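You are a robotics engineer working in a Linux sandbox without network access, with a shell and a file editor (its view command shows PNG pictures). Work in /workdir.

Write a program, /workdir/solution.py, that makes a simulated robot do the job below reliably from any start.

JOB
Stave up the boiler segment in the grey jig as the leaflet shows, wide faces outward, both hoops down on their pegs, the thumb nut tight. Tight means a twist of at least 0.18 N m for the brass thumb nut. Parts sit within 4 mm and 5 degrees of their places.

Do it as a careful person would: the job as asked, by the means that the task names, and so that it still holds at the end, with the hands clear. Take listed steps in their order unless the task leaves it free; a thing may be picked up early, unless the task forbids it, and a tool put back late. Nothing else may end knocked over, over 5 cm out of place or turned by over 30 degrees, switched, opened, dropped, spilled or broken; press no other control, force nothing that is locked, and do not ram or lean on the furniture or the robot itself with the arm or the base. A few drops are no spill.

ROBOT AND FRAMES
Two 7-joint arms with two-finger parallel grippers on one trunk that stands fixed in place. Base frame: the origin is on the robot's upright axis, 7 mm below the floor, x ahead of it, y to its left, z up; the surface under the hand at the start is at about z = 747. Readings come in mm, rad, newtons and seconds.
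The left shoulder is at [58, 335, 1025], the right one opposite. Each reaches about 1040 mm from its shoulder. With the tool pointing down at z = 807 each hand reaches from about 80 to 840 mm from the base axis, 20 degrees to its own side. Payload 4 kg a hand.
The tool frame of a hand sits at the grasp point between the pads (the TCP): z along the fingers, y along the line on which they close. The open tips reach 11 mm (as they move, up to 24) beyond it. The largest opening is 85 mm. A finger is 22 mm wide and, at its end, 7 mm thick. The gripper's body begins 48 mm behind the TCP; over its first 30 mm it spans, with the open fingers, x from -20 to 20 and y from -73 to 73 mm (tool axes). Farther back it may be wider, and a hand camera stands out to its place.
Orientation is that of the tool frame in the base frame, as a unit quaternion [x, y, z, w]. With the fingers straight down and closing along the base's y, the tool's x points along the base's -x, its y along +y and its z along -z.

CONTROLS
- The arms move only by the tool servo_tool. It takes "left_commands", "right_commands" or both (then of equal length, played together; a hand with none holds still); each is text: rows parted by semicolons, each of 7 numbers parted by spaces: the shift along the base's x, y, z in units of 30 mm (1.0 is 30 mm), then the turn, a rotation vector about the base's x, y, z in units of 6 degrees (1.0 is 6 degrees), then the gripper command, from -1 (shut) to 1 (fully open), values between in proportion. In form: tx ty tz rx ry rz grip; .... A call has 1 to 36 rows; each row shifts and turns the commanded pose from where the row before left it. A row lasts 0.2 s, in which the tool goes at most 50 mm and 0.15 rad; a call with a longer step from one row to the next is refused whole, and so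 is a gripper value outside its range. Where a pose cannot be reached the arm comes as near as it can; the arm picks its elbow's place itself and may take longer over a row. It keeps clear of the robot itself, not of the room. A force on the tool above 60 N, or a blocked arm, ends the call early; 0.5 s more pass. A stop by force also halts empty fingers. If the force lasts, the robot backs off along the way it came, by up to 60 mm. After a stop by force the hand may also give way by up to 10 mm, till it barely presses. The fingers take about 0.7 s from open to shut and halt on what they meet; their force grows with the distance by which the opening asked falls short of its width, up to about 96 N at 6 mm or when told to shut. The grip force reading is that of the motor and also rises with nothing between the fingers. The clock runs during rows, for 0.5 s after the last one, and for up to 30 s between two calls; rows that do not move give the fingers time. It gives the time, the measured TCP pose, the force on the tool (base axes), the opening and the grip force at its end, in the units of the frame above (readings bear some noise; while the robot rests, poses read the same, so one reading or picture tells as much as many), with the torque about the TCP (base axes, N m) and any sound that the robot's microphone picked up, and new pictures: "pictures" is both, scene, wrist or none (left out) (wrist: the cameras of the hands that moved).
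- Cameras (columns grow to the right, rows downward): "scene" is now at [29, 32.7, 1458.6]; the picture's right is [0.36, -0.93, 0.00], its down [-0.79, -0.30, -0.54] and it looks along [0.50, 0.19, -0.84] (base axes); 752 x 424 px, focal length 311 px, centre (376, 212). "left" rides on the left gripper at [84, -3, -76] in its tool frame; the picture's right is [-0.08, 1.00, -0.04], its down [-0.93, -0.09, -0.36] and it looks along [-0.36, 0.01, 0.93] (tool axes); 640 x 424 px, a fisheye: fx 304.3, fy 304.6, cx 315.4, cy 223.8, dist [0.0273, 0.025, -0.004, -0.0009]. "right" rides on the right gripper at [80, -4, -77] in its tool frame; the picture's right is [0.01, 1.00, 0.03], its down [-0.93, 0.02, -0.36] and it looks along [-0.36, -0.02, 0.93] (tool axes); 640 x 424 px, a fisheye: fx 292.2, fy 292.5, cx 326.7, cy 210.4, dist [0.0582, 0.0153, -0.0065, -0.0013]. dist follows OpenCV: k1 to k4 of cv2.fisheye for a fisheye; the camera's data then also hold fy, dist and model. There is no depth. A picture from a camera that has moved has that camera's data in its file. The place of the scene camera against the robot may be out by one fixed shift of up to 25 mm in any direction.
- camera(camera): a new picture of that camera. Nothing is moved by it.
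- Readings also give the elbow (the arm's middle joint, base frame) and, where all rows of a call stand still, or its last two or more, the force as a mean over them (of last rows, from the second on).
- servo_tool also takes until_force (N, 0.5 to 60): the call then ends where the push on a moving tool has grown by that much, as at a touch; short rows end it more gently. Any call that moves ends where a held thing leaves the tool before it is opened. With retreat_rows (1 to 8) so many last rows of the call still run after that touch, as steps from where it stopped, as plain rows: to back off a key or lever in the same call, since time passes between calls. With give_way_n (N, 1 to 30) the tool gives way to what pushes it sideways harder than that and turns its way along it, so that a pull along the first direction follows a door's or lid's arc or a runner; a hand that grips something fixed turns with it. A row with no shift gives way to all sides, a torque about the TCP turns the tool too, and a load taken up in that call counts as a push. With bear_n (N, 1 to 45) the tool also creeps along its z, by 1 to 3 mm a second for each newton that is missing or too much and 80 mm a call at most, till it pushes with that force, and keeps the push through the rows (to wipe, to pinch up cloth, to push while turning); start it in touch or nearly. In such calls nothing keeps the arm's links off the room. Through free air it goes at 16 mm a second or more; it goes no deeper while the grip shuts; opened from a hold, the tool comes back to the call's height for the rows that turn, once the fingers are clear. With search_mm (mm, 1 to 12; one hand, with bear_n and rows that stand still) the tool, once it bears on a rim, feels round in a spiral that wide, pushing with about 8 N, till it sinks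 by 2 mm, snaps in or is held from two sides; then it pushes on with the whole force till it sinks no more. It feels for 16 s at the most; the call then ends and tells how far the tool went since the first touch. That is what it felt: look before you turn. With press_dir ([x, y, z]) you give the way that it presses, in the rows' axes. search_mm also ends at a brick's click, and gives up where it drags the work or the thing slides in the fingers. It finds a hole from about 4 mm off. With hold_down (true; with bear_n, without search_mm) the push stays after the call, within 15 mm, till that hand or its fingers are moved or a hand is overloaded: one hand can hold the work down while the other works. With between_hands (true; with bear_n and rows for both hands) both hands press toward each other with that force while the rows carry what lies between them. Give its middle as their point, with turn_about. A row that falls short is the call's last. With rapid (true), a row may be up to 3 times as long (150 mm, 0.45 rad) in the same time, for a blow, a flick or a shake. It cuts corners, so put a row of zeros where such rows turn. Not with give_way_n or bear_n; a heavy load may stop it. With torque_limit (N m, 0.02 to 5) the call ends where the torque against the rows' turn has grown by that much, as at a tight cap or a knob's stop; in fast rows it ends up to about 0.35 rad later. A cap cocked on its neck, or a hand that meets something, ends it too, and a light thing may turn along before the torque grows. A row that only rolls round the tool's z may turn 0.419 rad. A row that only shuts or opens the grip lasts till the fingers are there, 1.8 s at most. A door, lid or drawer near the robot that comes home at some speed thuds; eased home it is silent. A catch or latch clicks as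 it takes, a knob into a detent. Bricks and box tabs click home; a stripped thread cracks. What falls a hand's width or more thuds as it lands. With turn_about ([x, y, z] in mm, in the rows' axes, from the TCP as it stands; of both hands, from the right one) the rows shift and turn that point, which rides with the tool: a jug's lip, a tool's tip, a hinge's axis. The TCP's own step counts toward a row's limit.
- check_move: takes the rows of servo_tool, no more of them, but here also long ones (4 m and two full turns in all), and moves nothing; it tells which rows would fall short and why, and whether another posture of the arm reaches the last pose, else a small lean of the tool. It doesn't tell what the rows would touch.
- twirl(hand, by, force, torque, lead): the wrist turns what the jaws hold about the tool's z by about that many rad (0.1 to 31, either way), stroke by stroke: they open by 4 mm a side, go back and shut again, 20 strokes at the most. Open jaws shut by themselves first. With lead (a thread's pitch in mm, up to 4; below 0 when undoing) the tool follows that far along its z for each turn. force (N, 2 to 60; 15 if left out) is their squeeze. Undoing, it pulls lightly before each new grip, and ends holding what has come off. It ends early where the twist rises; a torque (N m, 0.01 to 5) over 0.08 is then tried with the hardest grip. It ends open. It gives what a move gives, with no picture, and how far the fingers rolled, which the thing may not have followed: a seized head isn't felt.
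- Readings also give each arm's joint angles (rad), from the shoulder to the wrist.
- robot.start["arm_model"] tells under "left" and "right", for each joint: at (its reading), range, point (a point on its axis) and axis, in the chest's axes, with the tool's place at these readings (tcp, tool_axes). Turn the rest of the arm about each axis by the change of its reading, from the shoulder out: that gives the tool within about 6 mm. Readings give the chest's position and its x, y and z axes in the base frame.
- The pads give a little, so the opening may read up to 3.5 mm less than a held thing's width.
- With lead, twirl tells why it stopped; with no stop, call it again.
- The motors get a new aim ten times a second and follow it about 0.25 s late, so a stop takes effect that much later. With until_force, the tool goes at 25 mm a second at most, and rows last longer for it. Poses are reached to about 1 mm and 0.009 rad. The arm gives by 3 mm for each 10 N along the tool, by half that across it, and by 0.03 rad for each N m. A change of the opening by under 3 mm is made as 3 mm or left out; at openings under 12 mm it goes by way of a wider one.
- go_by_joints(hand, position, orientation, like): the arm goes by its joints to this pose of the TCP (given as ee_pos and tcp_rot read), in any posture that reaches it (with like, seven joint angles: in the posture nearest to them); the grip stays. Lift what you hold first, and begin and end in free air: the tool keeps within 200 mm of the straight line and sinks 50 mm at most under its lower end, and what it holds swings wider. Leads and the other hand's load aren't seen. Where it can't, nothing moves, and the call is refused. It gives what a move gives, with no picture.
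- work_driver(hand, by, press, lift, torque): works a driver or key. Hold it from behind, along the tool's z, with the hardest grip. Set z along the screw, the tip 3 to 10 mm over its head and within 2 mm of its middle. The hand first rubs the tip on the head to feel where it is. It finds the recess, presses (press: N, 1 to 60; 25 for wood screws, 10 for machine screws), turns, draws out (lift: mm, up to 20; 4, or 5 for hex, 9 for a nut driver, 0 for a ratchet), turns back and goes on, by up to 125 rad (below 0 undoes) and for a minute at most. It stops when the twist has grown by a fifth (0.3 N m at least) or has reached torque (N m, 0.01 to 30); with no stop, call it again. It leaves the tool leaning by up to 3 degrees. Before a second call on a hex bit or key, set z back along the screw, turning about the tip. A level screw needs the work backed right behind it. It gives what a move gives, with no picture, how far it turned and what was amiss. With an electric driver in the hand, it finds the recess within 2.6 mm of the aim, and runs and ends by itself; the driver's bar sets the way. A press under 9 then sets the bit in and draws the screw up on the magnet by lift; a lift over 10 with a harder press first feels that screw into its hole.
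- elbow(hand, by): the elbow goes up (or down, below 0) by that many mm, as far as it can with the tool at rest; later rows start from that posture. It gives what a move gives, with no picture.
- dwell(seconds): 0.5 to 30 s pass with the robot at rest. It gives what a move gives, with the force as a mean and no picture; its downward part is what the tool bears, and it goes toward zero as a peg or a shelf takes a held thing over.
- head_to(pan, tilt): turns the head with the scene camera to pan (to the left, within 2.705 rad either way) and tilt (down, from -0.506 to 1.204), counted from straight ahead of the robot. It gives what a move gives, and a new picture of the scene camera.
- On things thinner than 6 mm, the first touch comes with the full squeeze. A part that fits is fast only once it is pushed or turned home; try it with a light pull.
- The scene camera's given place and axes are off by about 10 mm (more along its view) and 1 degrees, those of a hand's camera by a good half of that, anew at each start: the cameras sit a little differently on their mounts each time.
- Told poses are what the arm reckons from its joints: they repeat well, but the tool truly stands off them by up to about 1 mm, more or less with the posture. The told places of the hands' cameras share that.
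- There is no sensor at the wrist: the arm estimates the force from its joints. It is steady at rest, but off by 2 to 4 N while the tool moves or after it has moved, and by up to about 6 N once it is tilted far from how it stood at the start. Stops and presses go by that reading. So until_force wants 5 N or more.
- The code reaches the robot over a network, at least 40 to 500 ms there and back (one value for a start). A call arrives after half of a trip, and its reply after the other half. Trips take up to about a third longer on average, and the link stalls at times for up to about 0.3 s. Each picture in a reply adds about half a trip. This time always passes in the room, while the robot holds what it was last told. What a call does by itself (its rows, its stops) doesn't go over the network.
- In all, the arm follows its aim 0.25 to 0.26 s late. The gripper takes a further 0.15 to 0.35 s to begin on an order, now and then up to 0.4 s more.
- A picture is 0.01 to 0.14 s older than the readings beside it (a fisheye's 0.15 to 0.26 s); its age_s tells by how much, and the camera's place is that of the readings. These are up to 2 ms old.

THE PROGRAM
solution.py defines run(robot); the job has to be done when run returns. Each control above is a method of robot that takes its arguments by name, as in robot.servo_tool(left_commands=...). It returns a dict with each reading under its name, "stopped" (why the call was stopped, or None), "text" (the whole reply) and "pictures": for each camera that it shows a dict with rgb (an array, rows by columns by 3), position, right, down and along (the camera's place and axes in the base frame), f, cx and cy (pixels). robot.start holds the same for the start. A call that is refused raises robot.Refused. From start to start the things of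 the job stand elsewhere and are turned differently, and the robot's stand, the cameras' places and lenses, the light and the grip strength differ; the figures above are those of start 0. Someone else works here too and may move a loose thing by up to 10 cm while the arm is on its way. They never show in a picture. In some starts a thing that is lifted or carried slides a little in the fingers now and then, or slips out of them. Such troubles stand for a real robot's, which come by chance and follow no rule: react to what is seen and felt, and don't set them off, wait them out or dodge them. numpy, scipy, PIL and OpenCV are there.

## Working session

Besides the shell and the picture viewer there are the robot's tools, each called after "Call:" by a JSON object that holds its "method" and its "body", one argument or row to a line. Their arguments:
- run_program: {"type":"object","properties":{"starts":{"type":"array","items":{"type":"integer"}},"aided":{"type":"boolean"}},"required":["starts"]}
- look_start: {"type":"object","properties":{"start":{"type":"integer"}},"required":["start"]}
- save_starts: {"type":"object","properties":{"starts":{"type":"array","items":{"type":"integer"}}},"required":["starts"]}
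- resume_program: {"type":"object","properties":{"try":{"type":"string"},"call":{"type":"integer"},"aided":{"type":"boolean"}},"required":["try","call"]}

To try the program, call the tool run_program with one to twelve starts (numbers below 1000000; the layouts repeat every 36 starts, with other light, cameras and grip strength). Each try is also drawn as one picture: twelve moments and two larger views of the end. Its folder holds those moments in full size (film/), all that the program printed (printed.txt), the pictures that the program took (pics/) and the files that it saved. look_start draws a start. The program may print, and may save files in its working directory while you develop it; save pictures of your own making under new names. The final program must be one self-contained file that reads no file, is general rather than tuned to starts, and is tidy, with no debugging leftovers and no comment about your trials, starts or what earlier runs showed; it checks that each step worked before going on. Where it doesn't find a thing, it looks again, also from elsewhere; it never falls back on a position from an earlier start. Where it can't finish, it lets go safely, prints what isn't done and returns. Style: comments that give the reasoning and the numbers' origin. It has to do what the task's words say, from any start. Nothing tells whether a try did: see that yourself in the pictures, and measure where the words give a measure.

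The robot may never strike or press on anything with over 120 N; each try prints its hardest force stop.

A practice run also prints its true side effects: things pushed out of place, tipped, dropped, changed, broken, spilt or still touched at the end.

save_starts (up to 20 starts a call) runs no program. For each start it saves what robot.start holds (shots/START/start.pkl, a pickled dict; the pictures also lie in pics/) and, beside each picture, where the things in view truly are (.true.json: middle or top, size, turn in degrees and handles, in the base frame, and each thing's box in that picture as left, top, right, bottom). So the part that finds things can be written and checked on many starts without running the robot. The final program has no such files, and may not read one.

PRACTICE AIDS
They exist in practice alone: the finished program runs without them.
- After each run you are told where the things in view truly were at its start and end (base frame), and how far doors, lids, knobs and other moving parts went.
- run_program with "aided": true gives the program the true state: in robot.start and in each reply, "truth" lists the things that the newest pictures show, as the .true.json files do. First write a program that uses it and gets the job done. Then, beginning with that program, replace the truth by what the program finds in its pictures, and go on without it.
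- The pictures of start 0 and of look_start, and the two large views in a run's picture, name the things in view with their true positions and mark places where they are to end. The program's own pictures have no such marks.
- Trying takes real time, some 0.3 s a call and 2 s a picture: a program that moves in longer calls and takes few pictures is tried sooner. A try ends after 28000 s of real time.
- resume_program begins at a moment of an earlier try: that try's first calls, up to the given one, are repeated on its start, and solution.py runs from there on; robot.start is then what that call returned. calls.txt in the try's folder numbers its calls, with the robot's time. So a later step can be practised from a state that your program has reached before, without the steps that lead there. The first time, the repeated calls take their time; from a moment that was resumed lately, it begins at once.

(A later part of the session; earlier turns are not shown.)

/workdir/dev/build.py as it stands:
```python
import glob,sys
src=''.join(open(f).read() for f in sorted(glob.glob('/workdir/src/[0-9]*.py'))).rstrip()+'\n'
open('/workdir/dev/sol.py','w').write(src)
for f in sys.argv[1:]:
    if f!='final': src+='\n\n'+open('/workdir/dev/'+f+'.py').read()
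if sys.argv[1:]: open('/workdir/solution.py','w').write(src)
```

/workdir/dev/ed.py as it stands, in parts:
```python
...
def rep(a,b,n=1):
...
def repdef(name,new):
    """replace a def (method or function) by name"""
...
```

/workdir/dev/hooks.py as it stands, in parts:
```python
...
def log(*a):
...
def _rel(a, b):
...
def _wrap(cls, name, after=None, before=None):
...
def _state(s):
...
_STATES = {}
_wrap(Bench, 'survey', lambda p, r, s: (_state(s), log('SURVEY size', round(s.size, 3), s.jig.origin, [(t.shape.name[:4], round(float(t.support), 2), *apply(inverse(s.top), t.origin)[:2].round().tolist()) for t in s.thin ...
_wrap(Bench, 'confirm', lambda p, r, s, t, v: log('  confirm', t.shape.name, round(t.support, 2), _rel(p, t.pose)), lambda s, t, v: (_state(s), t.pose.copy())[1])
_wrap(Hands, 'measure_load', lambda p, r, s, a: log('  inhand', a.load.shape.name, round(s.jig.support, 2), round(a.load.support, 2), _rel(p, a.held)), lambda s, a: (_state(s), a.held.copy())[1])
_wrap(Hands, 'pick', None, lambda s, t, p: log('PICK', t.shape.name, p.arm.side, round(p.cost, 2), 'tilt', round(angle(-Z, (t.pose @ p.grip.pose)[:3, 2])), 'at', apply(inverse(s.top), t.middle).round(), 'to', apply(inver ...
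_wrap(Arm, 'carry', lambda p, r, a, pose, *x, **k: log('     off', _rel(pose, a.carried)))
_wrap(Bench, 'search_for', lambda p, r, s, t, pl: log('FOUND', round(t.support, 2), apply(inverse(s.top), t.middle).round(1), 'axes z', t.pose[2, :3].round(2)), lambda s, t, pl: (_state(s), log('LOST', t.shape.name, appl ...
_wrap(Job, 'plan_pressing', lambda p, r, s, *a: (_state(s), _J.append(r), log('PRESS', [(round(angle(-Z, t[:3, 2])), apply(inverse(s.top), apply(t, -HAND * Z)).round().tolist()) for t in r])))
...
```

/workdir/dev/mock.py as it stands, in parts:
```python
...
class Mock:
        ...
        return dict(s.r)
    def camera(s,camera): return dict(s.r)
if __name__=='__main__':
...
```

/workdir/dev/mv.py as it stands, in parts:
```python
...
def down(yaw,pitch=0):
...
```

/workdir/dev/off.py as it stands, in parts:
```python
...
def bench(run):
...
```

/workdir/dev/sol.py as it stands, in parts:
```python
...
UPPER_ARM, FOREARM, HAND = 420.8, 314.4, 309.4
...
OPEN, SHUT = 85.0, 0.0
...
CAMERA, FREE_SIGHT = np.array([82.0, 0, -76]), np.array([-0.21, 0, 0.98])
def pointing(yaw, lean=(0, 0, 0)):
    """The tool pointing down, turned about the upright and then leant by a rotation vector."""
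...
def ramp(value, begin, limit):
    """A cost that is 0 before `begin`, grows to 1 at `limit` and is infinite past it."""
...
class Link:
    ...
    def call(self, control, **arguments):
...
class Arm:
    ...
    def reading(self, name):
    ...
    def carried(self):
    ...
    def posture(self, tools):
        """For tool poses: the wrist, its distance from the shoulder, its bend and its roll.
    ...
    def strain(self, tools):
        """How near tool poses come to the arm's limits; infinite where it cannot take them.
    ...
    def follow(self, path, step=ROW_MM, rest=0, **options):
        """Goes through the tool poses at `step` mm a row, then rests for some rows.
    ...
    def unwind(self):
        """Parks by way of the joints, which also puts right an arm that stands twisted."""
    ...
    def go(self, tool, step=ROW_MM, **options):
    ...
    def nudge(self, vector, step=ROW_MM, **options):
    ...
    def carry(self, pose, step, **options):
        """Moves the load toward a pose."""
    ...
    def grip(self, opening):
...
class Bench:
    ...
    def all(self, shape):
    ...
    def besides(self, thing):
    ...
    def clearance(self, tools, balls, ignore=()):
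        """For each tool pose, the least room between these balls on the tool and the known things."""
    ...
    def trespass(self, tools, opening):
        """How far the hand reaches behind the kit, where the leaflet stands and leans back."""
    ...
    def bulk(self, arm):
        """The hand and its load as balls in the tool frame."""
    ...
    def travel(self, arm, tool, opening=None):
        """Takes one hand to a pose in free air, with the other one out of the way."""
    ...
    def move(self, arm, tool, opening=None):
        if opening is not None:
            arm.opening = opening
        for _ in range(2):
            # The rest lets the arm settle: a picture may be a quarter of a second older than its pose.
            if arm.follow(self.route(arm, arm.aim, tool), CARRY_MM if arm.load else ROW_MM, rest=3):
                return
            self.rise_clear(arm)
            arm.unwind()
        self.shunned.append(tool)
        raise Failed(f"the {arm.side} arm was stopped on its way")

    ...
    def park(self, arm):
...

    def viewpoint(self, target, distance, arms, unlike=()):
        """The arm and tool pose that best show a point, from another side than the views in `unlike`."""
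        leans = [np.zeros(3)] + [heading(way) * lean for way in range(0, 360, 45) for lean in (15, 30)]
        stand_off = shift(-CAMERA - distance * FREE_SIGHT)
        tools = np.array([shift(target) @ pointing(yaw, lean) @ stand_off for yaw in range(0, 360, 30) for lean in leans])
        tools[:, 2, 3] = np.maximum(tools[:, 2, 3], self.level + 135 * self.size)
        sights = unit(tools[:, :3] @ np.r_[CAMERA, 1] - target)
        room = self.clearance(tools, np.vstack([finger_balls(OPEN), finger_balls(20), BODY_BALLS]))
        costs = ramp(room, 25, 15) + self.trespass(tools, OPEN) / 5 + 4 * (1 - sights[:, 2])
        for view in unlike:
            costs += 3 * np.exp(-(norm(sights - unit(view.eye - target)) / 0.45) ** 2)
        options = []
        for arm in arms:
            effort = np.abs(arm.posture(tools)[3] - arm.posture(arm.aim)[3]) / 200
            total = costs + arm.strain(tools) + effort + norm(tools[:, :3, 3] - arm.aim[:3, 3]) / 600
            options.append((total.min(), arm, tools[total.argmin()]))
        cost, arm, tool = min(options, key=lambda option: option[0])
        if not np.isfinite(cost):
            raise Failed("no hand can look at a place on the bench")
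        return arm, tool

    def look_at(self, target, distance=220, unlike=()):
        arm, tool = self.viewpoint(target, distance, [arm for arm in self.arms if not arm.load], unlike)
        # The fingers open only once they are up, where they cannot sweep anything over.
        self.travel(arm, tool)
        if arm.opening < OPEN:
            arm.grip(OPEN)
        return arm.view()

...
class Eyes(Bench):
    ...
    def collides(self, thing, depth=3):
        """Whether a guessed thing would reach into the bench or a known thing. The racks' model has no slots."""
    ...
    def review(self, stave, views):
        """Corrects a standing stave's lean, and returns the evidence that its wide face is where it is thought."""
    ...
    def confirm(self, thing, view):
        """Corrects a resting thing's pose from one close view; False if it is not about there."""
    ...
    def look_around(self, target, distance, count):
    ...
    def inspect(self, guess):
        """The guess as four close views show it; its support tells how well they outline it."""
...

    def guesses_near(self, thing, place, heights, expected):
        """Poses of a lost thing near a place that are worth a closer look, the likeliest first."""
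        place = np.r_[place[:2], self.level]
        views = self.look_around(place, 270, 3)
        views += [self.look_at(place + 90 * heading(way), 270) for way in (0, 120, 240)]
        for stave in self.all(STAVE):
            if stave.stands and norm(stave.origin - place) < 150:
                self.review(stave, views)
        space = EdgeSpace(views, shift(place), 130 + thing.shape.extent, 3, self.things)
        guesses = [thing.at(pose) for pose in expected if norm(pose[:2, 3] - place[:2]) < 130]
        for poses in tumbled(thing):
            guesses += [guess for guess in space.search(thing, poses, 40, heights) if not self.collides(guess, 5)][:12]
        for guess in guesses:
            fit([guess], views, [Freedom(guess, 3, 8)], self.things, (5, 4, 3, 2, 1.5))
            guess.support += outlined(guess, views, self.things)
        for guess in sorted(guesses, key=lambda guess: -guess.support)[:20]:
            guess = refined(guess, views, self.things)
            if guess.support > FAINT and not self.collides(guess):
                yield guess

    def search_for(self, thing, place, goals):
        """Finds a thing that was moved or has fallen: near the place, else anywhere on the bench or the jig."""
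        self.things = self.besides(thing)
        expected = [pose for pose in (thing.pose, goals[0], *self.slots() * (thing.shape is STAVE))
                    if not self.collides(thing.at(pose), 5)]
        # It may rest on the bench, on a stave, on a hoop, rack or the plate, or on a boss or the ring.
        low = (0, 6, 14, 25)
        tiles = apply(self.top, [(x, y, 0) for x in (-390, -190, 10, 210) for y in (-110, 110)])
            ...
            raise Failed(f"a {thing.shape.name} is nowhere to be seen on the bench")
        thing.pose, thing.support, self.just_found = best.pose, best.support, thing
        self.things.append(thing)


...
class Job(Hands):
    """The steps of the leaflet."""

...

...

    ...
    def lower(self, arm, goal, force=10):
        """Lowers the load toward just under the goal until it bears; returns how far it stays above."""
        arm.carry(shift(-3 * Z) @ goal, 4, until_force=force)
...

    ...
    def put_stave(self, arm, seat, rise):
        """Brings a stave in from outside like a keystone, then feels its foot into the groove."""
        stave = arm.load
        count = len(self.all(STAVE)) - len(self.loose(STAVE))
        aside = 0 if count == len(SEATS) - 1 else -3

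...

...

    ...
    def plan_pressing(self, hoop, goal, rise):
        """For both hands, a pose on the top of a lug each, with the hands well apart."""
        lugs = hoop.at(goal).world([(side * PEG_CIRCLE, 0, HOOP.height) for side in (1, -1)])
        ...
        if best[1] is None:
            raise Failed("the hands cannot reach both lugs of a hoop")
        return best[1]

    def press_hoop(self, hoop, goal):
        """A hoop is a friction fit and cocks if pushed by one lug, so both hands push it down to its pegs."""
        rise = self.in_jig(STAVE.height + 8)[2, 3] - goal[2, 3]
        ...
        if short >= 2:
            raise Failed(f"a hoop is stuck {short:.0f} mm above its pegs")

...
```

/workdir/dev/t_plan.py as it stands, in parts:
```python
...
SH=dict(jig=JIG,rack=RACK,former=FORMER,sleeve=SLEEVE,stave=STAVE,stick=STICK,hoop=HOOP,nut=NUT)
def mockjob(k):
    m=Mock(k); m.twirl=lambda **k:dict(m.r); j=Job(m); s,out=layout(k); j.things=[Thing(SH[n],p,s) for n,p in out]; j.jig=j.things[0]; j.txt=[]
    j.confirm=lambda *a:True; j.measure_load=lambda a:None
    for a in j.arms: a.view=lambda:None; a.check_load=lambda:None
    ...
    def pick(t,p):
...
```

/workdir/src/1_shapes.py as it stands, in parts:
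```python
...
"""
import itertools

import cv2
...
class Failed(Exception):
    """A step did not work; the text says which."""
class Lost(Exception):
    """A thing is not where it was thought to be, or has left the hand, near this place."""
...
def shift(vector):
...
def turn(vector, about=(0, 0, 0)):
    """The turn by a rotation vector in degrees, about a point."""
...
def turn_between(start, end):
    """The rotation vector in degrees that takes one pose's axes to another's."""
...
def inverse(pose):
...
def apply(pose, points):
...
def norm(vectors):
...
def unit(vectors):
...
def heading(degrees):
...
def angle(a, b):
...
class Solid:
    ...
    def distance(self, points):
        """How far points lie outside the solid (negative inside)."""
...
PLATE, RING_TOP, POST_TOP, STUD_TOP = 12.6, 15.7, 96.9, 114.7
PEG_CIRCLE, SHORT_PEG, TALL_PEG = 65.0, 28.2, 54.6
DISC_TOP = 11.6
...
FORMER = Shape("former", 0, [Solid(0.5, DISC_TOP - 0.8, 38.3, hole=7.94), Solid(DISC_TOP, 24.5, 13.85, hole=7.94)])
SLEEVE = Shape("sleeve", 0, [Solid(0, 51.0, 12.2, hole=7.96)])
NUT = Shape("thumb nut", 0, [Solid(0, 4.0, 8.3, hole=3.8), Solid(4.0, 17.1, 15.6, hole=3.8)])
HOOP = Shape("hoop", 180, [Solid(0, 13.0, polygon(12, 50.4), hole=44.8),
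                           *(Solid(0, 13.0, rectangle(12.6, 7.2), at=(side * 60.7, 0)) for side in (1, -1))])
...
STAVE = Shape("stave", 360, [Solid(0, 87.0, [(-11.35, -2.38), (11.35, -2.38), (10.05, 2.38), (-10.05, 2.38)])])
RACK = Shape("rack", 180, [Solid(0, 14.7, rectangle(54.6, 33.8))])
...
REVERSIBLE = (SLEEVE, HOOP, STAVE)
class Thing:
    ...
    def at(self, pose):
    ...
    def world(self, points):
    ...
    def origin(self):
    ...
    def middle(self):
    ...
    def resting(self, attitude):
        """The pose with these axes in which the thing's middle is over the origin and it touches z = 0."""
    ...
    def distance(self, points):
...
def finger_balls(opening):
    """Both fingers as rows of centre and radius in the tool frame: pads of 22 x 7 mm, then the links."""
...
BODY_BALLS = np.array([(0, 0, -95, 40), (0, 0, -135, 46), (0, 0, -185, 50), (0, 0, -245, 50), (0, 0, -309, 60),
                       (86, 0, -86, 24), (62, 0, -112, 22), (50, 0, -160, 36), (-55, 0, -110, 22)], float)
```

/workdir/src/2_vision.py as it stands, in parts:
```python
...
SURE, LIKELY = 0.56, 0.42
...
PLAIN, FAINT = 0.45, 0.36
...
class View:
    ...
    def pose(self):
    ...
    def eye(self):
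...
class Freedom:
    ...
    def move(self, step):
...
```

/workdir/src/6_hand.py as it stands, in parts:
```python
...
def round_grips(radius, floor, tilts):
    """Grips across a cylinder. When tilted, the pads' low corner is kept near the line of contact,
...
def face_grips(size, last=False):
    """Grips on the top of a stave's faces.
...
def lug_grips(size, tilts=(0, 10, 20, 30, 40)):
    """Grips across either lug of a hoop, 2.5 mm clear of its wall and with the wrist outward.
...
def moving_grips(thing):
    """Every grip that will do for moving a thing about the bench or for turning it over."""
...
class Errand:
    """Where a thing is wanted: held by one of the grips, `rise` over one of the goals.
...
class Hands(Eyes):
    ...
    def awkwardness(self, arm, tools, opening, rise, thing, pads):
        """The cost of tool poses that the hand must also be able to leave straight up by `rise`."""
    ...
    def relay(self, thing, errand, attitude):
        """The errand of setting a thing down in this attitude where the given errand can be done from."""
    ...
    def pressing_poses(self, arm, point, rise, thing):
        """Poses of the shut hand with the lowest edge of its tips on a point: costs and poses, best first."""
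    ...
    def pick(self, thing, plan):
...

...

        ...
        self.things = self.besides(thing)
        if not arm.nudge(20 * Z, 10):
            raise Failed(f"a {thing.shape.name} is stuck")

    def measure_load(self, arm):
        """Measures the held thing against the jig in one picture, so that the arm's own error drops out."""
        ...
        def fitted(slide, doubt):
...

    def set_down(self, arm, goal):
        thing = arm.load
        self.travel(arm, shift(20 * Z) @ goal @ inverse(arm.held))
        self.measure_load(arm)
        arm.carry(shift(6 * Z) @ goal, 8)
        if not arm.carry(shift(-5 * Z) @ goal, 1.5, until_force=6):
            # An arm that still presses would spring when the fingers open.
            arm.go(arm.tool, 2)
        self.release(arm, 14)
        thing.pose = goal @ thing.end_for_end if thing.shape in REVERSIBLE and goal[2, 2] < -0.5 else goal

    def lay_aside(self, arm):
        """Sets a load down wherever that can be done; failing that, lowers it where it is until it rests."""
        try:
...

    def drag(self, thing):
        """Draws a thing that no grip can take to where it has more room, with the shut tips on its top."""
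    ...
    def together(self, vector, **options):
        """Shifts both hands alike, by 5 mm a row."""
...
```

```bash
cd /workdir/dev; cat > /tmp/e.py <<'E'
from ed import *
repdef('bring','''
    def next_move(self, things, errand):
        """The first of these things that a hand can take, the plan for it, and whether that does the errand.

        If it cannot be done at once, the thing is first stood elsewhere. A hand turns a thing by a quarter
        turn at the most, so it may have to be laid on its side before that."""
        for thing in things:
            side = turn(X * np.copysign(90, thing.pose[2, 1]) if thing.shape is STAVE else Y * 90)
            stage, attitudes = errand, [np.eye(4)] + [side] * (thing.shape is not HOOP and not thing.stands)
            while not (plan := self.plan(thing, stage)).arm and attitudes:
                stage = self.relay(thing, stage, attitudes.pop(0))
            if plan.arm:
                return thing, plan, stage is errand
        return things[0], None, False
''')
repdef('release','''
    def release(self, arm, spare, pose):
        """Opens a little and rises; the thing is taken to be left in this pose."""
        thing, arm.load = arm.load, None
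        thing.pose = pose
        self.things.append(thing)
        arm.grip(min(arm.width + spare, OPEN))
        self.rise_clear(arm, 45)
''')
repdef('rise_clear','''
    def rise_clear(self, arm, least=0):
        """Goes straight up until the hand and its load are over the stud."""
        balls = self.bulk(arm)
        short = self.jig.world(Z * STUD_TOP)[2] + 3 - np.min(apply(arm.aim, balls[:, :3])[:, 2] - balls[:, 3])
        arm.nudge(max(short, least) * Z, 12, rest=1)
''')
repdef('set_down','''
    def set_down(self, arm, goal):
        thing = arm.load
        self.travel(arm, shift(20 * Z) @ goal @ inverse(arm.held))
        self.measure_load(arm)
        arm.carry(shift(6 * Z) @ goal, 8)
        if not arm.carry(shift(-5 * Z) @ goal, 1.5, until_force=6):
            # An arm that still presses would spring when the fingers open.
            arm.go(arm.tool, 2)
        self.release(arm, 14, goal @ thing.end_for_end if goal[2, 2] < -0.5 and thing.shape in REVERSIBLE else goal)
        if thing.shape is STAVE or not thing.stands:
            self.look_over(thing)
''')
rep('''            self.release(arm, 14)
''','''            self.release(arm, 14, arm.carried)
''')
rep('''        if not arm.nudge(20 * Z, 10):
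            raise Failed(f"a {thing.shape.name} is stuck")
''','''        if not arm.nudge(20 * Z, 10):
            self.release(arm, 12, thing.pose)
            raise Failed(f"a {thing.shape.name} is stuck")
''')
rep('''    def guesses_near(self, thing, place, heights, expected):''','''    def look_over(self, thing):
        """Makes sure of a known thing's pose."""
        self.things = self.besides(thing)
        seen = self.inspect(thing.at(thing.pose))
        if seen.support < FAINT:
            raise Lost(thing.middle)
        self.take_note(thing, seen)

    def take_note(self, thing, seen):
        thing.pose, thing.support, self.just_found = seen.pose, seen.support, thing
        self.things.append(thing)

    def guesses_near(self, thing, place, heights, expected):''')
rep('''        thing.pose, thing.support, self.just_found = best.pose, best.support, thing
        self.things.append(thing)
''','''        self.take_note(thing, best)
''')
repdef('viewpoint','''
    def viewpoint(self, target, distance, unlike):
        """The arm and tool pose that best show a point, from another side than the views in `unlike`."""
        leans = [np.zeros(3)] + [heading(way) * lean for way in range(0, 360, 45) for lean in (15, 30, 50)]
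        turns = np.array([shift(target) @ pointing(yaw, lean) for yaw in range(0, 360, 30) for lean in leans])
        # The far end of the bench can be seen only from twice as far off.
        tools = np.vstack([turns @ shift(-CAMERA - times * distance * FREE_SIGHT) for times in (1, 2)])
        tools[:, 2, 3] = np.maximum(tools[:, 2, 3], self.level + 135 * self.size)
        sights = unit(tools[:, :3] @ np.r_[CAMERA, 1] - target)
        room = self.clearance(tools, np.vstack([finger_balls(OPEN), finger_balls(20), BODY_BALLS]))
        costs = (ramp(room, 25, 15) + self.trespass(tools, OPEN) / 5 + 4 * (1 - sights[:, 2])
                 + 5 * (tools[:, 2, 2] > -0.8) + np.repeat((0, 8), len(turns)))
        for view in unlike:
            costs += 3 * np.exp(-(norm(sights - unit(view.eye - target)) / 0.45) ** 2)
        options = []
        for arm in self.arms:
            effort = np.abs(arm.posture(tools)[3] - arm.posture(arm.aim)[3]) / 200
            total = costs + arm.strain(tools) + effort + norm(tools[:, :3, 3] - arm.aim[:3, 3]) / 600
            options.append((total.min(), arm, tools[total.argmin()]))
        cost, arm, tool = min(options, key=lambda option: option[0])
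        if not np.isfinite(cost):
            raise Failed("no hand can look at a place on the bench")
        return arm, tool
''')
rep("self.viewpoint(target, distance, [arm for arm in self.arms if not arm.load], unlike)","self.viewpoint(target, distance, unlike)")
E
python3 - < /tmp/e.py
cat > ../src/7_job.py <<'E'
# ----------------------------------------------------------------------------------------------
# The job
# ----------------------------------------------------------------------------------------------

# Where the staves go, as bearings in the jig. The leaflet has the left six first, then the right six.
# In this order each has one neighbour, and the ring is closed at the front, which is easiest to reach.
SEATS = [240, 210, 180, 150, 120, 90, 60, 30, 0, 330, 300, 270]
# A stave's middle when its wide face is against the ring.
STAVE_CIRCLE = 41.2
# The nut has to hold 0.18 N m; half as much again covers the error of the arm's torque reading.
# The stud is an M8, with a pitch of 1.25 mm.
TORQUE, PITCH = 0.27, 1.25


class Job(Hands):
    """The steps of the leaflet."""

    def in_jig(self, height, yaw=0):
        return self.jig.pose @ shift(Z * height * self.size) @ turn(Z * yaw)

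    def seat(self, way):
        return self.in_jig(0, way + 90) @ shift(-Y * STAVE_CIRCLE * self.size)

    def loose(self, shape):
        return [thing for thing in self.all(shape) if thing not in self.fitted]

    def sits(self, thing, goals, slack=3):
        """Whether a thing is at one of the goals, within a little less than the 4 mm and 5 degrees allowed,
        or at most `slack` above it."""
        for goal in goals:
            miss = thing.middle - thing.at(goal).middle
            twist = norm(turn_between(goal, thing.pose)) if thing.shape.period else angle(thing.axis, Z)
            if norm(miss[:2]) < 3 and miss[2] < slack and twist < 4.5:
                return True
        return False

    def add(self, shape, errand, put, slack=3, order=None):
        """Fits one loose thing of this shape, and returns it.

        `put` takes it on from over its goal, and tells whether it went in. A thing that is lost on the way is
        looked for and taken anew, and so is one that does not go in. `order` tells which to try first."""
        under_way = []
        for _ in range(14):
            things = under_way or (order() if order else sorted(self.loose(shape), key=lambda thing: self.plan(thing, errand).cost))
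            thing, plan, direct = self.next_move(things, errand)
            under_way = []
            try:
                if not plan:
                    self.drag(thing)
                elif self.attempt(thing, plan, errand.rise, put if direct else None):
                    break
                else:
                    under_way = [thing]
            except Lost as loss:
                self.rise_clear(self.active)
                self.search_for(thing, loss.place, errand.goals)
                if self.sits(thing, errand.goals, slack):
                    break
        else:
            raise Failed(f"a {shape.name} could not be brought to its place")
        self.fitted.append(thing)
        return thing

    def attempt(self, thing, plan, rise, put):
        """Carries out one plan; without `put` the thing is only set down. Returns whether it is fitted."""
        arm = plan.arm
        try:
            self.pick(thing, plan)
            if not put:
                self.set_down(arm, plan.goal)
                return False
            self.travel(arm, shift(rise * Z) @ plan.goal @ plan.grip.pose)
            for _ in range(2):
                self.measure_load(arm)
                if put(arm, plan.goal, rise):
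                    return True
                arm.nudge(Z * (plan.goal[2, 3] + rise - arm.carried[2, 3]), 8, rest=2)
        except Failed as failure:
            print(f"Trying again, since {failure}.")
        if arm.load:
            self.lay_aside(arm)
        return False

    def check_seated(self, arm, thing, goal, felt):
        """One picture will do for a thing that was felt to go all the way down; else it is looked at closely."""
        if not (felt and self.confirm(thing, arm.view()) and self.sits(thing, [goal])):
            self.look_over(thing)
            if not self.sits(thing, [goal]):
                raise Lost(thing.middle)

    def lower(self, arm, goal, force=10):
        """Lowers the load toward just under the goal until it bears; returns how far it stays above."""
        arm.carry(shift(-3 * Z) @ goal, 4, until_force=force)
        return arm.carried[2, 3] - goal[2, 3]

    def feel_in(self, arm, force, width):
        arm.follow([], rest=3, bear_n=force, search_mm=width, press_dir=[0, 0, -1])

    # The formers and the sleeve ----------------------------------------------------------------

    def slide_on(self, arm, goal, rise):
        """Lowers a former or the sleeve over the stud and the post, feeling for the way where it catches."""
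        thing, mouth = arm.load, (self.in_jig(POST_TOP) - goal)[2, 3]
        arm.carry(shift(Z * (rise - 3)) @ goal, 5)
        arm.carry(shift(Z * (mouth + 3)) @ goal, 5, until_force=8)
        for _ in range(4):
            short = self.lower(arm, goal)
            if short < 2.5:
                break
            self.feel_in(arm, 10, 3)
        if short > 7:
            return False
        self.release(arm, 12, goal)
        self.check_seated(arm, thing, goal, short < 2.5)
        return True

    def add_to_post(self, shape, height, floor, tilts):
        grips = round_grips(shape.solids[-1].radius * self.size, floor, tilts)
        goals = [self.in_jig(height, yaw) for yaw in range(0, 360, 30)]
        self.add(shape, Errand(grips, goals, (STUD_TOP - height) * self.size + 12), self.slide_on)

    def add_lower_former(self):
        # With the hand upright, the stud would meet the palm before the former is down.
        self.add_to_post(FORMER, 0, DISC_TOP * self.size + 1.7, (30, 36, 42))

    def add_sleeve(self):
        self.add_to_post(SLEEVE, FORMER.height, SLEEVE.height * self.size - 18, (0, 15, 30, 40))

    def add_upper_former(self):
        self.add_to_post(FORMER, FORMER.height + SLEEVE.height, DISC_TOP * self.size + 1.7, (0, 15, 30, 40))

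    # The staves --------------------------------------------------------------------------------

    def taken(self, seat):
        return any(norm(stave.origin - seat[:3, 3]) < 8 for stave in self.all(STAVE) if stave in self.fitted)

    def closes_gap(self, seat):
        """Whether the seat on the side from which a stave comes in is already taken."""
        return self.taken(turn(Z * -30, self.jig.origin) @ seat)

    def stave_errand(self, way):
        last = way == SEATS[-1] or self.closes_gap(self.seat(way))
        return Errand(face_grips(self.size, last), [self.seat(way)], STAVE.height * self.size + 14)

    def put_stave(self, arm, seat, rise):
        """Brings a stave in from outside like a keystone, then feels its foot into the groove.

        The groove between the ring and the lower former is only 0.7 mm wider than the stave. The ring is
        4 mm higher than the former, so the foot goes down over the former and is drawn out against the ring."""
        stave, aside = arm.load, 0 if self.closes_gap(seat) else -3

        def by(along, inward, up):
            return seat @ shift((along, inward, up))

        ring, disc = RING_TOP * self.size, DISC_TOP * self.size
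        arm.carry(by(aside, -5, rise - 4), 8)
        if not arm.carry(by(aside, -5, ring + 7), 5, until_force=9):
            return False
        arm.carry(by(0, 1.3, ring + 5), 3)
        arm.carry(by(0, 1.3, disc + 1.2), 2, until_force=8)
        arm.carry(by(0, -0.3, disc + 0.8), 2)
        # The last one goes down leaning outward, so that the inner pad passes its neighbours.
        home = by(0, -0.3, 0) @ turn(X * (0 if aside else 1.2), Z * disc)
        short = self.lower(arm, home, 14)
        if short > disc - 1.5:
            self.feel_in(arm, 6, 2)
            short = self.lower(arm, home, 14)
        if short > disc - 1.5:
            return False
        self.release(arm, 8, seat)
        self.check_seated(arm, stave, seat, short < 2.5)
        return True

    def stave_order(self, ways):
        """The loose staves in the order in which to try them for the first of these seats.

        Staves are shared out over all the open seats, so that no far stave is left for a far seat. A fallen
        one waits until the racks are empty and it is easy to get at, unless it is in the way."""
        def in_the_way(stave):
            return norm((stave.hull - self.jig.origin)[:, :2]).min() < PEG_CIRCLE - 10

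        standing = [stave for stave in self.loose(STAVE) if stave.stands]
        if standing:
            errands = [self.stave_errand(way) for way in ways[:len(standing)]]
            costs = [[min(self.plan(stave, errand).cost, 12) for stave in standing] for errand in errands]
            standing = [standing[index] for index in linear_sum_assignment(costs)[1]]
        return sorted(standing + [stave for stave in self.loose(STAVE) if not stave.stands], key=in_the_way, reverse=True)

    def check_ring(self):
        """Looks the finished ring over, since a stave may have been upset after it was set."""
        views = self.look_around(self.jig.world(Z * STAVE.height), 190, 3)
        for stave in self.all(STAVE):
            seat = min(map(self.seat, SEATS), key=lambda seat: norm(seat[:3, 3] - stave.origin))
            self.review(stave, views)
            try:
                if stave.support < LIKELY or not self.sits(stave, [seat]):
                    self.look_over(stave)
            except Lost as loss:
                self.search_for(stave, loss.place, [seat])
            if not self.sits(stave, [seat]):
                self.fitted.remove(stave)

    def add_staves(self):
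        for _ in range(3):
            while ways := [way for way in SEATS if not self.taken(self.seat(way))]:
                self.add(STAVE, self.stave_errand(ways[0]), self.put_stave, order=lambda: self.stave_order(ways))
            self.check_ring()
            if not self.loose(STAVE):
                return
        raise Failed("the staves do not stay in their seats")

    # The hoops ---------------------------------------------------------------------------------

    def plan_pressing(self, hoop, goal, rise):
        """For both hands, a pose on the top of a lug each, with the hands well apart."""
        lugs = hoop.at(goal).world([(side * PEG_CIRCLE, 0, HOOP.height) for side in (1, -1)])
        best = np.inf, None
        for points in (lugs, lugs[::-1]):
            options = [self.pressing_poses(arm, point, rise, hoop) for arm, point in zip(self.arms, points)]
            for (left_cost, left), (right_cost, right) in itertools.product(*options):
                gaps = norm(apply(left, BODY_BALLS[:, :3])[:, None] - apply(right, BODY_BALLS[:, :3]))
                wrists = apply(left, -HAND * Z) - apply(right, -HAND * Z)
                cost = (left_cost + right_cost + 3 * ramp(np.min(gaps - BODY_BALLS[:, 3:] - BODY_BALLS[:, 3]), 90, 35)
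                        + 3 * ramp(wrists[1], 260, 120))
                best = min(best, (cost, (left, right)), key=lambda option: option[0])
        if best[1] is None:
            raise Failed("the hands cannot reach both lugs of a hoop")
        return best[1]

    def press_hoop(self, hoop, goal):
        """A hoop is a friction fit and cocks if pushed by one lug, so both hands push it down to its pegs."""
        rise = self.in_jig(STAVE.height + 8)[2, 3] - goal[2, 3]
        tools = dict(zip(self.arms, self.plan_pressing(hoop, goal, rise)))
        for arm in sorted(self.arms, key=lambda arm: arm is not self.active):
            self.move(arm, shift(rise * Z) @ tools[arm], SHUT)
        short = rise
        for force in (22, 34, 46):
            # The arms give by 0.3 mm for each newton.
            self.together(-Z * (short + 0.3 * force), until_force=force)
            short = max((arm.tool - tools[arm])[2, 3] for arm in self.arms)
            if short < 2:
                break
        self.together(Z * (rise - short))
        hoop.pose = goal
        seen = any(self.confirm(hoop, arm.view()) for arm in self.arms)
        for arm in self.arms:
            self.park(arm)
        if short > 3.5:
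            raise Failed(f"a hoop is stuck {short:.0f} mm above its pegs")
        if not seen:
            self.search_for(hoop, hoop.middle, [goal])

    def put_hoop(self, arm, goal, rise):
        """Sets a hoop over the staves, as far as it goes with a light push."""
        mouth = (self.in_jig(STAVE.height) - goal)[2, 3]
        arm.carry(shift(Z * (rise - 3)) @ goal, 5)
        arm.carry(shift(Z * (mouth + 3)) @ goal, 5, until_force=7)
        if self.lower(arm, goal, 6) > mouth + 6:
            return False
        self.release(arm, 12, arm.carried)
        return True

    def add_hoop(self, peg, yaw):
        goals, mouth = [self.in_jig(peg, yaw), self.in_jig(peg, yaw + 180)], (STAVE.height - peg) * self.size
        hoop = self.add(HOOP, Errand(lug_grips(self.size), goals, mouth + 18), self.put_hoop, slack=mouth)
        self.press_hoop(hoop, goals[0])
        if not self.sits(hoop, goals):
            raise Failed("a hoop is not seen on its pegs")

    # The nut -----------------------------------------------------------------------------------

    def put_nut(self, arm, goal, rise):
        """Sets the nut on the stud; it sinks by about 7 mm before its thread takes."""
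        arm.carry(shift(Z * rise / 4) @ goal, 4)
        arm.carry(shift(-Z * 12) @ goal, 2, until_force=7)
        if arm.carried[2, 3] > goal[2, 3] - 3:
            self.feel_in(arm, 8, 3)
        return arm.carried[2, 3] < goal[2, 3] - 2

    def add_nut(self):
        """Screws the nut down with the hand upright, so that the wrist's roll turns it about the stud."""
        grips = round_grips(NUT.solids[-1].radius * self.size, 4, (0,))
        goals = [self.in_jig(STUD_TOP, yaw) for yaw in range(0, 360, 30)]
        nut = self.add(NUT, Errand(grips, goals, 15), self.put_nut, slack=-np.inf)
        arm, tight = self.active, False
        arm.load = None
        for _ in range(7):
            reply = self.link.call("twirl", hand=arm.side, by=31, force=20, torque=TORQUE, lead=PITCH)
            if tight := "torque asked" in (reply["stopped"] or ""):
                break
        arm.aim, arm.opening = arm.tool, arm.width
        nut.pose = home = self.in_jig(2 * FORMER.height + SLEEVE.height)
        self.things.append(nut)
        self.rise_clear(arm, 45)
        if not self.confirm(nut, arm.view()):
            self.search_for(nut, nut.middle, [home])
        if not (tight and self.sits(nut, [home])):
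            raise Failed("the nut did not screw down tight")


E
cat > ../src/9_run.py <<'E'
def run(robot):
    job = Job(robot)
    steps = [("finding the kit", job.survey), ("the lower former", job.add_lower_former),
             ("the sleeve", job.add_sleeve), ("the staves", job.add_staves),
             ("the upper former", job.add_upper_former),
             ("the hoop on the short pegs", lambda: job.add_hoop(SHORT_PEG, 90)),
             ("the hoop on the tall pegs", lambda: job.add_hoop(TALL_PEG, 0)), ("the thumb nut", job.add_nut)]
    try:
        while steps:
            steps[0][1]()
            steps.pop(0)
    except Failed as failure:
        print(f"Stopped, since {failure}. Not done: {', '.join(name for name, _ in steps)}.")
    job.stand_back()
E
cat > /tmp/e.py <<'E'
from ed import *
rep('''    def drag(self, thing):''','''    def stand_back(self):
        """Puts down whatever is still held and takes both hands clear of the bench."""
        for arm in self.arms if self.things else ():
            try:
                if arm.load:
                    with contextlib.suppress(Lost):
                        self.lay_aside(arm)
                self.park(arm)
            except Failed as failure:
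                print(f"The {arm.side} hand stays where it is, since {failure}.")

    def drag(self, thing):''')
rep('import itertools\n','import contextlib\nimport itertools\n')
s=open('hooks.py').read()
s=s.replace("_wrap(Bench, 'survey'","_wrap(Eyes, 'survey'").replace("_wrap(Bench, 'confirm'","_wrap(Eyes, 'confirm'").replace("_wrap(Bench, 'search_for', lambda p, r, s, t, pl:","_wrap(Eyes, 'search_for', lambda p, r, s, t, pl, g:").replace("lambda s, t, pl: (_state(s), log('LOST'","lambda s, t, pl, g: (_state(s), log('LOST'")
s=s.replace("_rel(p, a.held)), lambda s, a:","_rel(p, a.held), '| steady %.2f slid %.2f' % tuple(g.support for g in s.DEBUG), tuple(_rel(*(g.pose for g in s.DEBUG))), _true(s, a.load)), lambda s, a:")
s+='''def _true(s, t):
    T = s.link.reply.get('truth') or []
    T = [x for x in (T['things'] if isinstance(T, dict) else T) if t.shape.name.split()[-1] in x['name'] and norm(t.middle - x['centre']) < 25]
    if not T: return ''
    x = min(T, key=lambda x: norm(t.middle - x['centre']))
    return 'true %s tilt %s/%.0f' % (tuple((x['centre'] - t.middle).round(1).tolist()), x['tilt'], angle(t.axis, Z))
_wrap(Eyes, 'inspect', lambda p, r, s, g: log('INSPECT', g.shape.name, round(g.support, 2), '>', round(r.support, 2), apply(inverse(s.top), r.middle).round(1), 'z', r.pose[2, :3].round(2), _true(s, r)), lambda s, g: _state(s))
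_wrap(Hands, 'drag', None, lambda s, t: (_state(s), log('DRAG', t.shape.name)))
_wrap(Hands, 'lay_aside', None, lambda s, a: (_state(s), log('ASIDE')))
_wrap(Job, 'check_ring', lambda p, r, s: log('RING', [round(float(t.support), 2) for t in s.all(STAVE)]), lambda s: _state(s))
_print = print
def print(*a): log('PRINT', *a); _print(*a)
'''
open('hooks.py','w').write(s)
s=open('mock.py').read()
s=s.replace("    def camera(","    def go_by_joints(s,hand,position,orientation,like):\n        s.r[hand+'_ee_pos']=position; s.r[hand+'_tcp_rot']=orientation; return dict(s.r)\n    def camera(")
open('mock.py','w').write(s)
s=open('t_plan.py').read()
s=s.replace("m.twirl=lambda **k:dict(m.r)","m.twirl=lambda **k:dict(m.r,stopped='torque asked')").replace("j.confirm=lambda *a:True;","j.confirm=lambda *a:True; j.check_ring=lambda:0; j.look_over=lambda t:0;")
open('t_plan.py','w').write(s)
E
python3 - < /tmp/e.py; python3 build.py; (python3 t_plan.py 'range(0,36,2)' > /tmp/o1 2>&1 & python3 t_plan.py 'range(1,36,2)' > /tmp/o2 2>&1; wait; sort -n /tmp/o1 /tmp/o2)
```

```text
0 foL30 slL0 L16 L16 L8 L8 L16 L24 L24 L24 L16 L16 L24 L0 foL0 hoL10 hoL10 thL0 1902 10
1 foL30 slL0 L16 L8 L8 L8 L8 L24 L24 L24 L16 L16 L24 L0 foL0 hoL10 hoR20 thR0 1882 9
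2 foL30 slL15 L24 L8 L8 L16 L32 L24 L24 L24 L16 L24 L24 L12 foL0 hoL10 hoL20 thL0 1873 9
3 foL30 slL0 L24 L24 L16 R24 R24 R24 L24 L24 L24 L16 L16 L0 foL15 hoL10 hoR0 thR0 1933 10
4 foL30 slL15 R8 R16 R16 R24 R24 R16* R16 R24 R24 R24 R8 R8 R12 foR15 hoR0 hoR10 thR0 1997 9
5 foL30 slL0 L8 L16 L0 L8 L8 L24 L24 L24 L16 L24 L24 L0 foL0 hoL10 hoR20 thR0 1902 9
6 foR30 slR0 L8 L0 L8 R24 L8 L24 L24 L24 L24 L16 L24 L0 foL0 hoR10 hoR10 thR0 2002 10
7 foL30 slR15 L8 L8 L8 L16 L32 L24 L24 L24 L24 L24 L24 L12 foL0 hoR10 hoL30* hoR0 thL0 2094 10
8 foL30 slL0 L8 L16 L8 L8 L8 L24 L24 L24 L16 L16 L24 L0 foL0 hoL10 hoL30* hoL0 thL0 1932 10
9 foL30 slL0 L16 L8 L8 L16 L24 L24 L24 L24 L16 L24 L24 L12 foL0 hoR10 hoR10 thR0 1990 10
10 foL30 slL0 L8 L16 L8 L8 L8 L24 L24 L24 L16 L16 L24 L0 foL0 hoL10 hoR20 thR0 1879 10
11 foL30 slL0 L16 L8 L8 L8 L8 L24 L24 L24 L16 L16 L24 L0 foL0 hoL10 hoL20 thL0 1877 10
12 foL30 slL0 L8 L8 L8 L16 L32 L24 L24 L24 L16 L24 L24 L12 foL0 hoR10 hoR20 thR0 1931 9
13 foL30 slR15 L8 L8 L8 L16 L24 L24 L24 L24 L16 L16 L24 L0 foL0 hoR10 hoR10 thR0 1957 10
14 foR30 slR0 L8 L24 L8 L16 L32(4) L24 L24 L24 L16 L16 L24 L12 foL15 hoR20 hoR0 thL0 1872 9
15 foL30 slL0 L8 L8 L8 L16 L24 L24 L24 L24 L16 L24 L24 L12 foL0 hoL10 hoR20 thL0 1869 9
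16 foR30 slR0 L8 L8 L8 R24 R24 R16* R16 R24 R24 R24 R16 R8 R12 foR15 hoR0 hoR10 thR0 1995 10
17 foL30 slR15 L8 L8 L8 L8 L16 L24 L24 L24 L16 L16 L24 L0 foL0 hoL10 hoL20 thL0 1933 10
18 foL30 slR0 R8 R8 R24 R24 R24 R16* R16 R24 R24 R16 R8 R8 R12 foR15 hoR10 hoR0 thL0 1992 9
19 foL30 slL0 L8 L0 L8 R24 R24 L16 L24 L24 L24 L16 L24 L12 foL0 hoR10 hoR0 thR0 1975 9
20 foL30 slL15 L16 L8 L8 L8 L24 L24 L24 L24 L8 L16 L24 L0 foL0 hoL10 hoL10 thL30* thL0 1997 9
21 foL30 slL0 L24 L24 L24 L16 L16 L24 L24 L16 L16 L16 L16 L0 foL0 hoL10 hoL10 thL0 1905 9
22 foL30 slL15 L8 L8 L8 L8 L16 L24 L24 L24 L16 L16 L24 L0 foL0 hoL10 hoL30 thL0 1921 9
23 foL30 slL15 L16 L32 R16 R24 R24 R24* R16 R24 R24 R24 R24 R16 R12 foR15 hoR10 hoR10 thR0 1993 9
24 foL30 slL30 L8 L24 L8 L16 L32 L24 L24 L24 L16 L24 L24 L12 foL0 hoL10 hoL40 thL0 1935 8
25 foR30 slR15 L8 L32 L16 L24 L32 L24 L24 L24 L16 L24 L24 L12 foL15 hoR10 hoR20 thL0 1933 9
26 foL30 slL0 L8 L8 L8 L8 L16 L24 L24 L24 L16 L24 L24 L0 foL0 hoL10 hoL10 thL0 1927 9
27 foR30 slL0 L8 L8 L8 L8 L24 L24 L24 L24 L16 L24 L24 L12 foL0 hoR20 hoR0 thR0 2026 10
28 foR30 slR15 L24 L8 L8 L8 L8 R24 R16 L24 L24 R24 R24 R6 foR15 hoL10 hoR0 thR0 2074 9
29 foL30 slL0 L8 L8 L8 L8 L16 L24 L24 L24 L16 L24 L24 L12 foL0 hoL10 hoL20 thL0 1892 9
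30 foL30 slL15 L24 L32 L8 L16 L32 L24 L24 L24 L16 L24 L24 L12 foL15 hoL10 hoR30(9) thR0 1903 9
31 foL30 slL0 L16 L24 L24 L16 R24 R24 L8 L16 L24 L16 L8 L0 foL0 hoL10 hoL0 thL0 1973 10
32 foL30 slR15 L8 L8 L8 L8 L16 L24 L24 L24 L16 L24 L24 L12 foL0 hoL10 hoR20 thR0 1986 10
33 foL30 slL0 L16 L24 L24 L24 L24 L24 L24 L16 L8 L8 L8 L0 foL15 hoL10 hoL0 thR0* thL0 2050 9
34 foR30 slR0 L8 L8 L8 R24 L8 L24 L16 L24 L16 L16 L24 L0 foL0 hoR10 hoR0 thR0 1968 9
35 foL30 slL15 L8 L32 L8 L16 L32 L24 L24 L24 L16 L24 L24 L12 foL15 hoL10 hoR20(4) thR0(6) 1926 9
```

```bash
cd /workdir/dev; cat > t_fallplan.py <<'E'
from t_plan import *
def one(k):
    rng=np.random.default_rng(k); out=[]
    for name,tilts in (('stave',(90,)),('sleeve',(90,)),('nut',(90,180)),('former',(0,180))):
        m,j=mockjob(k%36); sh=SH[name]; t0=time.time()
        for a in j.arms: a.unwind()
        if not j.all(sh): continue
        t=j.all(sh)[0]; s=j.size
        if name in('stave','nut'):
            for st,w in zip(j.all(STAVE)[name=='stave':],SEATS): st.pose=j.seat(w); j.fitted.append(st)
            for o in [j.all(FORMER)[0],j.all(SLEEVE)[0]]+(j.all(HOOP)+j.all(FORMER)[1:])*(name=='nut'): j.things.remove(o)
        if name=='former': j.things.remove(j.all(FORMER)[1])
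        tilt=rng.choice(tilts)
        while True:
            p=(rng.uniform(-260,290),rng.uniform(-200,170),0)
            t.pose=shift(apply(j.top,p))@turn(Z*rng.uniform(0,360))@t.resting(turn((X if sh is STAVE else Y)*tilt))
            if sh is STAVE and any(r.distance(t.middle[None])[0]<0 for r in j.all(RACK)): t.pose=shift(Z*14.7*s)@t.pose
            if not j.collides(t,.3): break
        def sf(th,pl,g): th.pose=shift(pl-th.middle)@th.pose; j.txt.append('DRAG')
        j.search_for=sf
        try: dict(stave=j.add_staves,sleeve=j.add_sleeve,nut=j.add_nut,former=j.add_upper_former)[name]()
        except Failed as e: j.txt.append('FAIL '+str(e)[:22]+str(np.round(p[:2])))
        out.append(' '.join(j.txt[:5]+j.txt[5:][-1:])+' %ds'%(time.time()-t0))
    return f'{k} '+' | '.join(out)
from multiprocessing import Pool
with Pool(2) as p:
    for s in p.imap(one,eval(sys.argv[1])): print(s,flush=True)
E
OMP_NUM_THREADS=1 OPENBLAS_NUM_THREADS=1 timeout 560 python3 t_fallplan.py 'range(24)'
```

```text
0 stR32* stR0 0s | DRAG DRAG DRAG slL30*(6) slR50(4) slR15 5s | thR30*(6) thL60* thR0 3s | DRAG foL45*(5) foL50 2s
1 stR20*(6) stR32* stL0 2s | DRAG slL30*(4) slL15 1s | thR30*(5) thL0 0s | foL30*(6) foL50 2s
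2 stR32* stR6 1s | DRAG slR50(14) 1s | thR60* thR0 0s | foL0 0s
3 stL32* stL6 0s | DRAG slL30*(6) slL0 1s | thR30*(5) thL60* thR0 3s | foR0 0s
4 stR32*(5) stL0 0s | slR30*(6) slL45* slL15 1s | thL60*(7) thL60* thR0 3s | foL15 0s
5 stL32* stL0 0s | DRAG slL30*(4) slL0 1s | thR30*(17) thL0 0s | foL0 0s
6 stR20*(5) stL0 1s | DRAG slL45* slL0 1s | thL30*(5) thL60* thL0 2s | foL0 0s
7 stL32* stL0 0s | slL45* slL15 0s | thR30*(6) thL30*(6) thL30* thL0 5s | foL30*(4) foL50 2s
8 stL45* stL0 0s | slR50 0s | thL30*(9) thL60* thL0 2s | foL45*(5) foL50 1s
9 stL20* stL32* stL0 3s | DRAG DRAG DRAG slL30*(5) slL0 5s | thL30* thL0 0s | foL30*(5) foL50 2s
10 stL20*(5) stL0 0s | DRAG DRAG slR30*(18) slR15 4s | thR30*(6) thL30*(5) thL30* thL0 5s | foL45*(4) foL50 1s
11 stL32* stL0 0s | DRAG DRAG DRAG DRAG slL30*(6) slL0 5s | thL30*(6) thL30* thL0 2s | foL0 0s
12 stR45* stR0 0s | slR30*(4) slR15 0s | thL30*(6) thL60* thL0 2s | foL30*(5) foL50 1s
13 stR32* stL0 0s | slR50 0s | thR30*(11) thR60*(6) thL60* thR0 6s | foL0 0s
14 stR32* stR0 0s | slL50 0s | thL30*(7) thL0 0s | foL45*(4) foL60 2s
15 stR20*(12) stL0 0s | slR30*(21) slR0 0s | thR30*(16) thL0 0s | foL45*(5) foL50 2s
16 stL20* stL0 0s | slR60(6) 0s | thR45*(6) thL60* thR0 3s | foL45*(5) foL60 1s
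17 stL32* stL0 0s | slR50 0s | thR30*(5) thL0 0s | foL0 0s
18 stL45* stL0 0s | DRAG DRAG DRAG DRAG DRAG FAIL a sleeve could not be [-47. 126.] 10s | thL60*(6) thL60* thR0 3s | foL30*(5) foL50 1s
19 stL32* stL0 0s | slL60* slL15 0s | thR30*(6) thL60* thR0 3s | foL45* foL60 1s
20 stL20*(6) stL32* stL0 1s | DRAG DRAG DRAG DRAG DRAG slL0 5s | thR30*(6) thL60* thL0 2s | foL0 0s
21 stR32* stR0 0s | slL45*(4) slL0 0s | thR30*(7) thL60* thR0 3s | foL30*(6) foL50 1s
22 stL20*(5) stL32* stL0 3s | slR50 0s | DRAG DRAG DRAG DRAG DRAG FAIL a thumb nut could not [-33. 114.] 31s | foL30*(4) foL50 2s
23 stL32* stR0 1s | DRAG DRAG DRAG DRAG DRAG FAIL a sleeve could not be [100.   1.] 18s | DRAG DRAG DRAG DRAG DRAG FAIL a thumb nut could not [-253.  106.] 32s | foL30*(5) foL56 1s
Trying again, since the right arm has no way to where it is wanted.
Trying again, since the right arm has no way to where it is wanted.
Trying again, since the right arm has no way to where it is wanted.
Trying again, since the right arm has no way to where it is wanted.
```

```bash
cd /workdir/dev; cat > /tmp/t.py <<'E'
from t_plan import *
for k,name,p,tilt in ((18,'sleeve',(-47,126,0),90),(22,'nut',(-33,114,0),90),(23,'nut',(-253,106,0),90),(11,'sleeve',(100,-130,0),90),(11,'sleeve',(-100,-130,0),90),(11,'sleeve',(-200,130,0),90)):
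    m,j=mockjob(k); t=j.all(SH[name])[0]; print(k,name,p,apply(j.top,p).round(),'jig',j.jig.origin.round())
    j.things=[o for o in j.things if o.shape not in (HOOP,FORMER)]; out=[]
    for yaw in range(0,180,30):
        t.pose=shift(apply(j.top,p))@turn(Z*yaw)@t.resting(turn(Y*tilt)); G=moving_grips(t); T=t.pose@np.array([g.pose for g in G])
        out.append(str(yaw)+':'+'/'.join(','.join('%d'%x for x in sorted({round(angle(-Z,q[:3,2])) for q in T[np.isfinite(j.awkwardness(a,T,G[0].opening,40,t,True))]})) for a in j.arms))
    print('  ',*out)
E
python3 - < /tmp/t.py
```

```text
18 sleeve (-47, 126, 0) [ 665. -218.  740.] jig [ 550. -148.  753.]
   0:30,45/30,45 30:/ 60:/30,45,60 90:/30,45,60 120:30/30 150:/
22 nut (-33, 114, 0) [700.  61. 743.] jig [592. 111. 756.]
   0:30/30 30:30/30 60:30/30 90:30/30,45 120:30/ 150:/
23 nut (-253, 106, 0) [855.  -3. 733.] jig [ 600. -102.  747.]
   0:/ 30:/30 60:/45,60 90:/ 120:/ 150:/
11 sleeve (100, -130, 0) [426.  97. 744.] jig [589.  81. 756.]
   0:/30 30:30/30,45 60:30,45,60/30,45 90:/ 120:/ 150:/
11 sleeve (-100, -130, 0) [562. 243. 744.] jig [589.  81. 756.]
   0:30/30,45,60 30:30/30,45,60 60:30,45,60/30,60 90:30,45,60/30 120:/ 150:/
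11 sleeve (-200, 130, 0) [821. 139. 744.] jig [589.  81. 756.]
   0:30/ 30:30,45/30,45 60:/45 90:/ 120:/ 150:/
```

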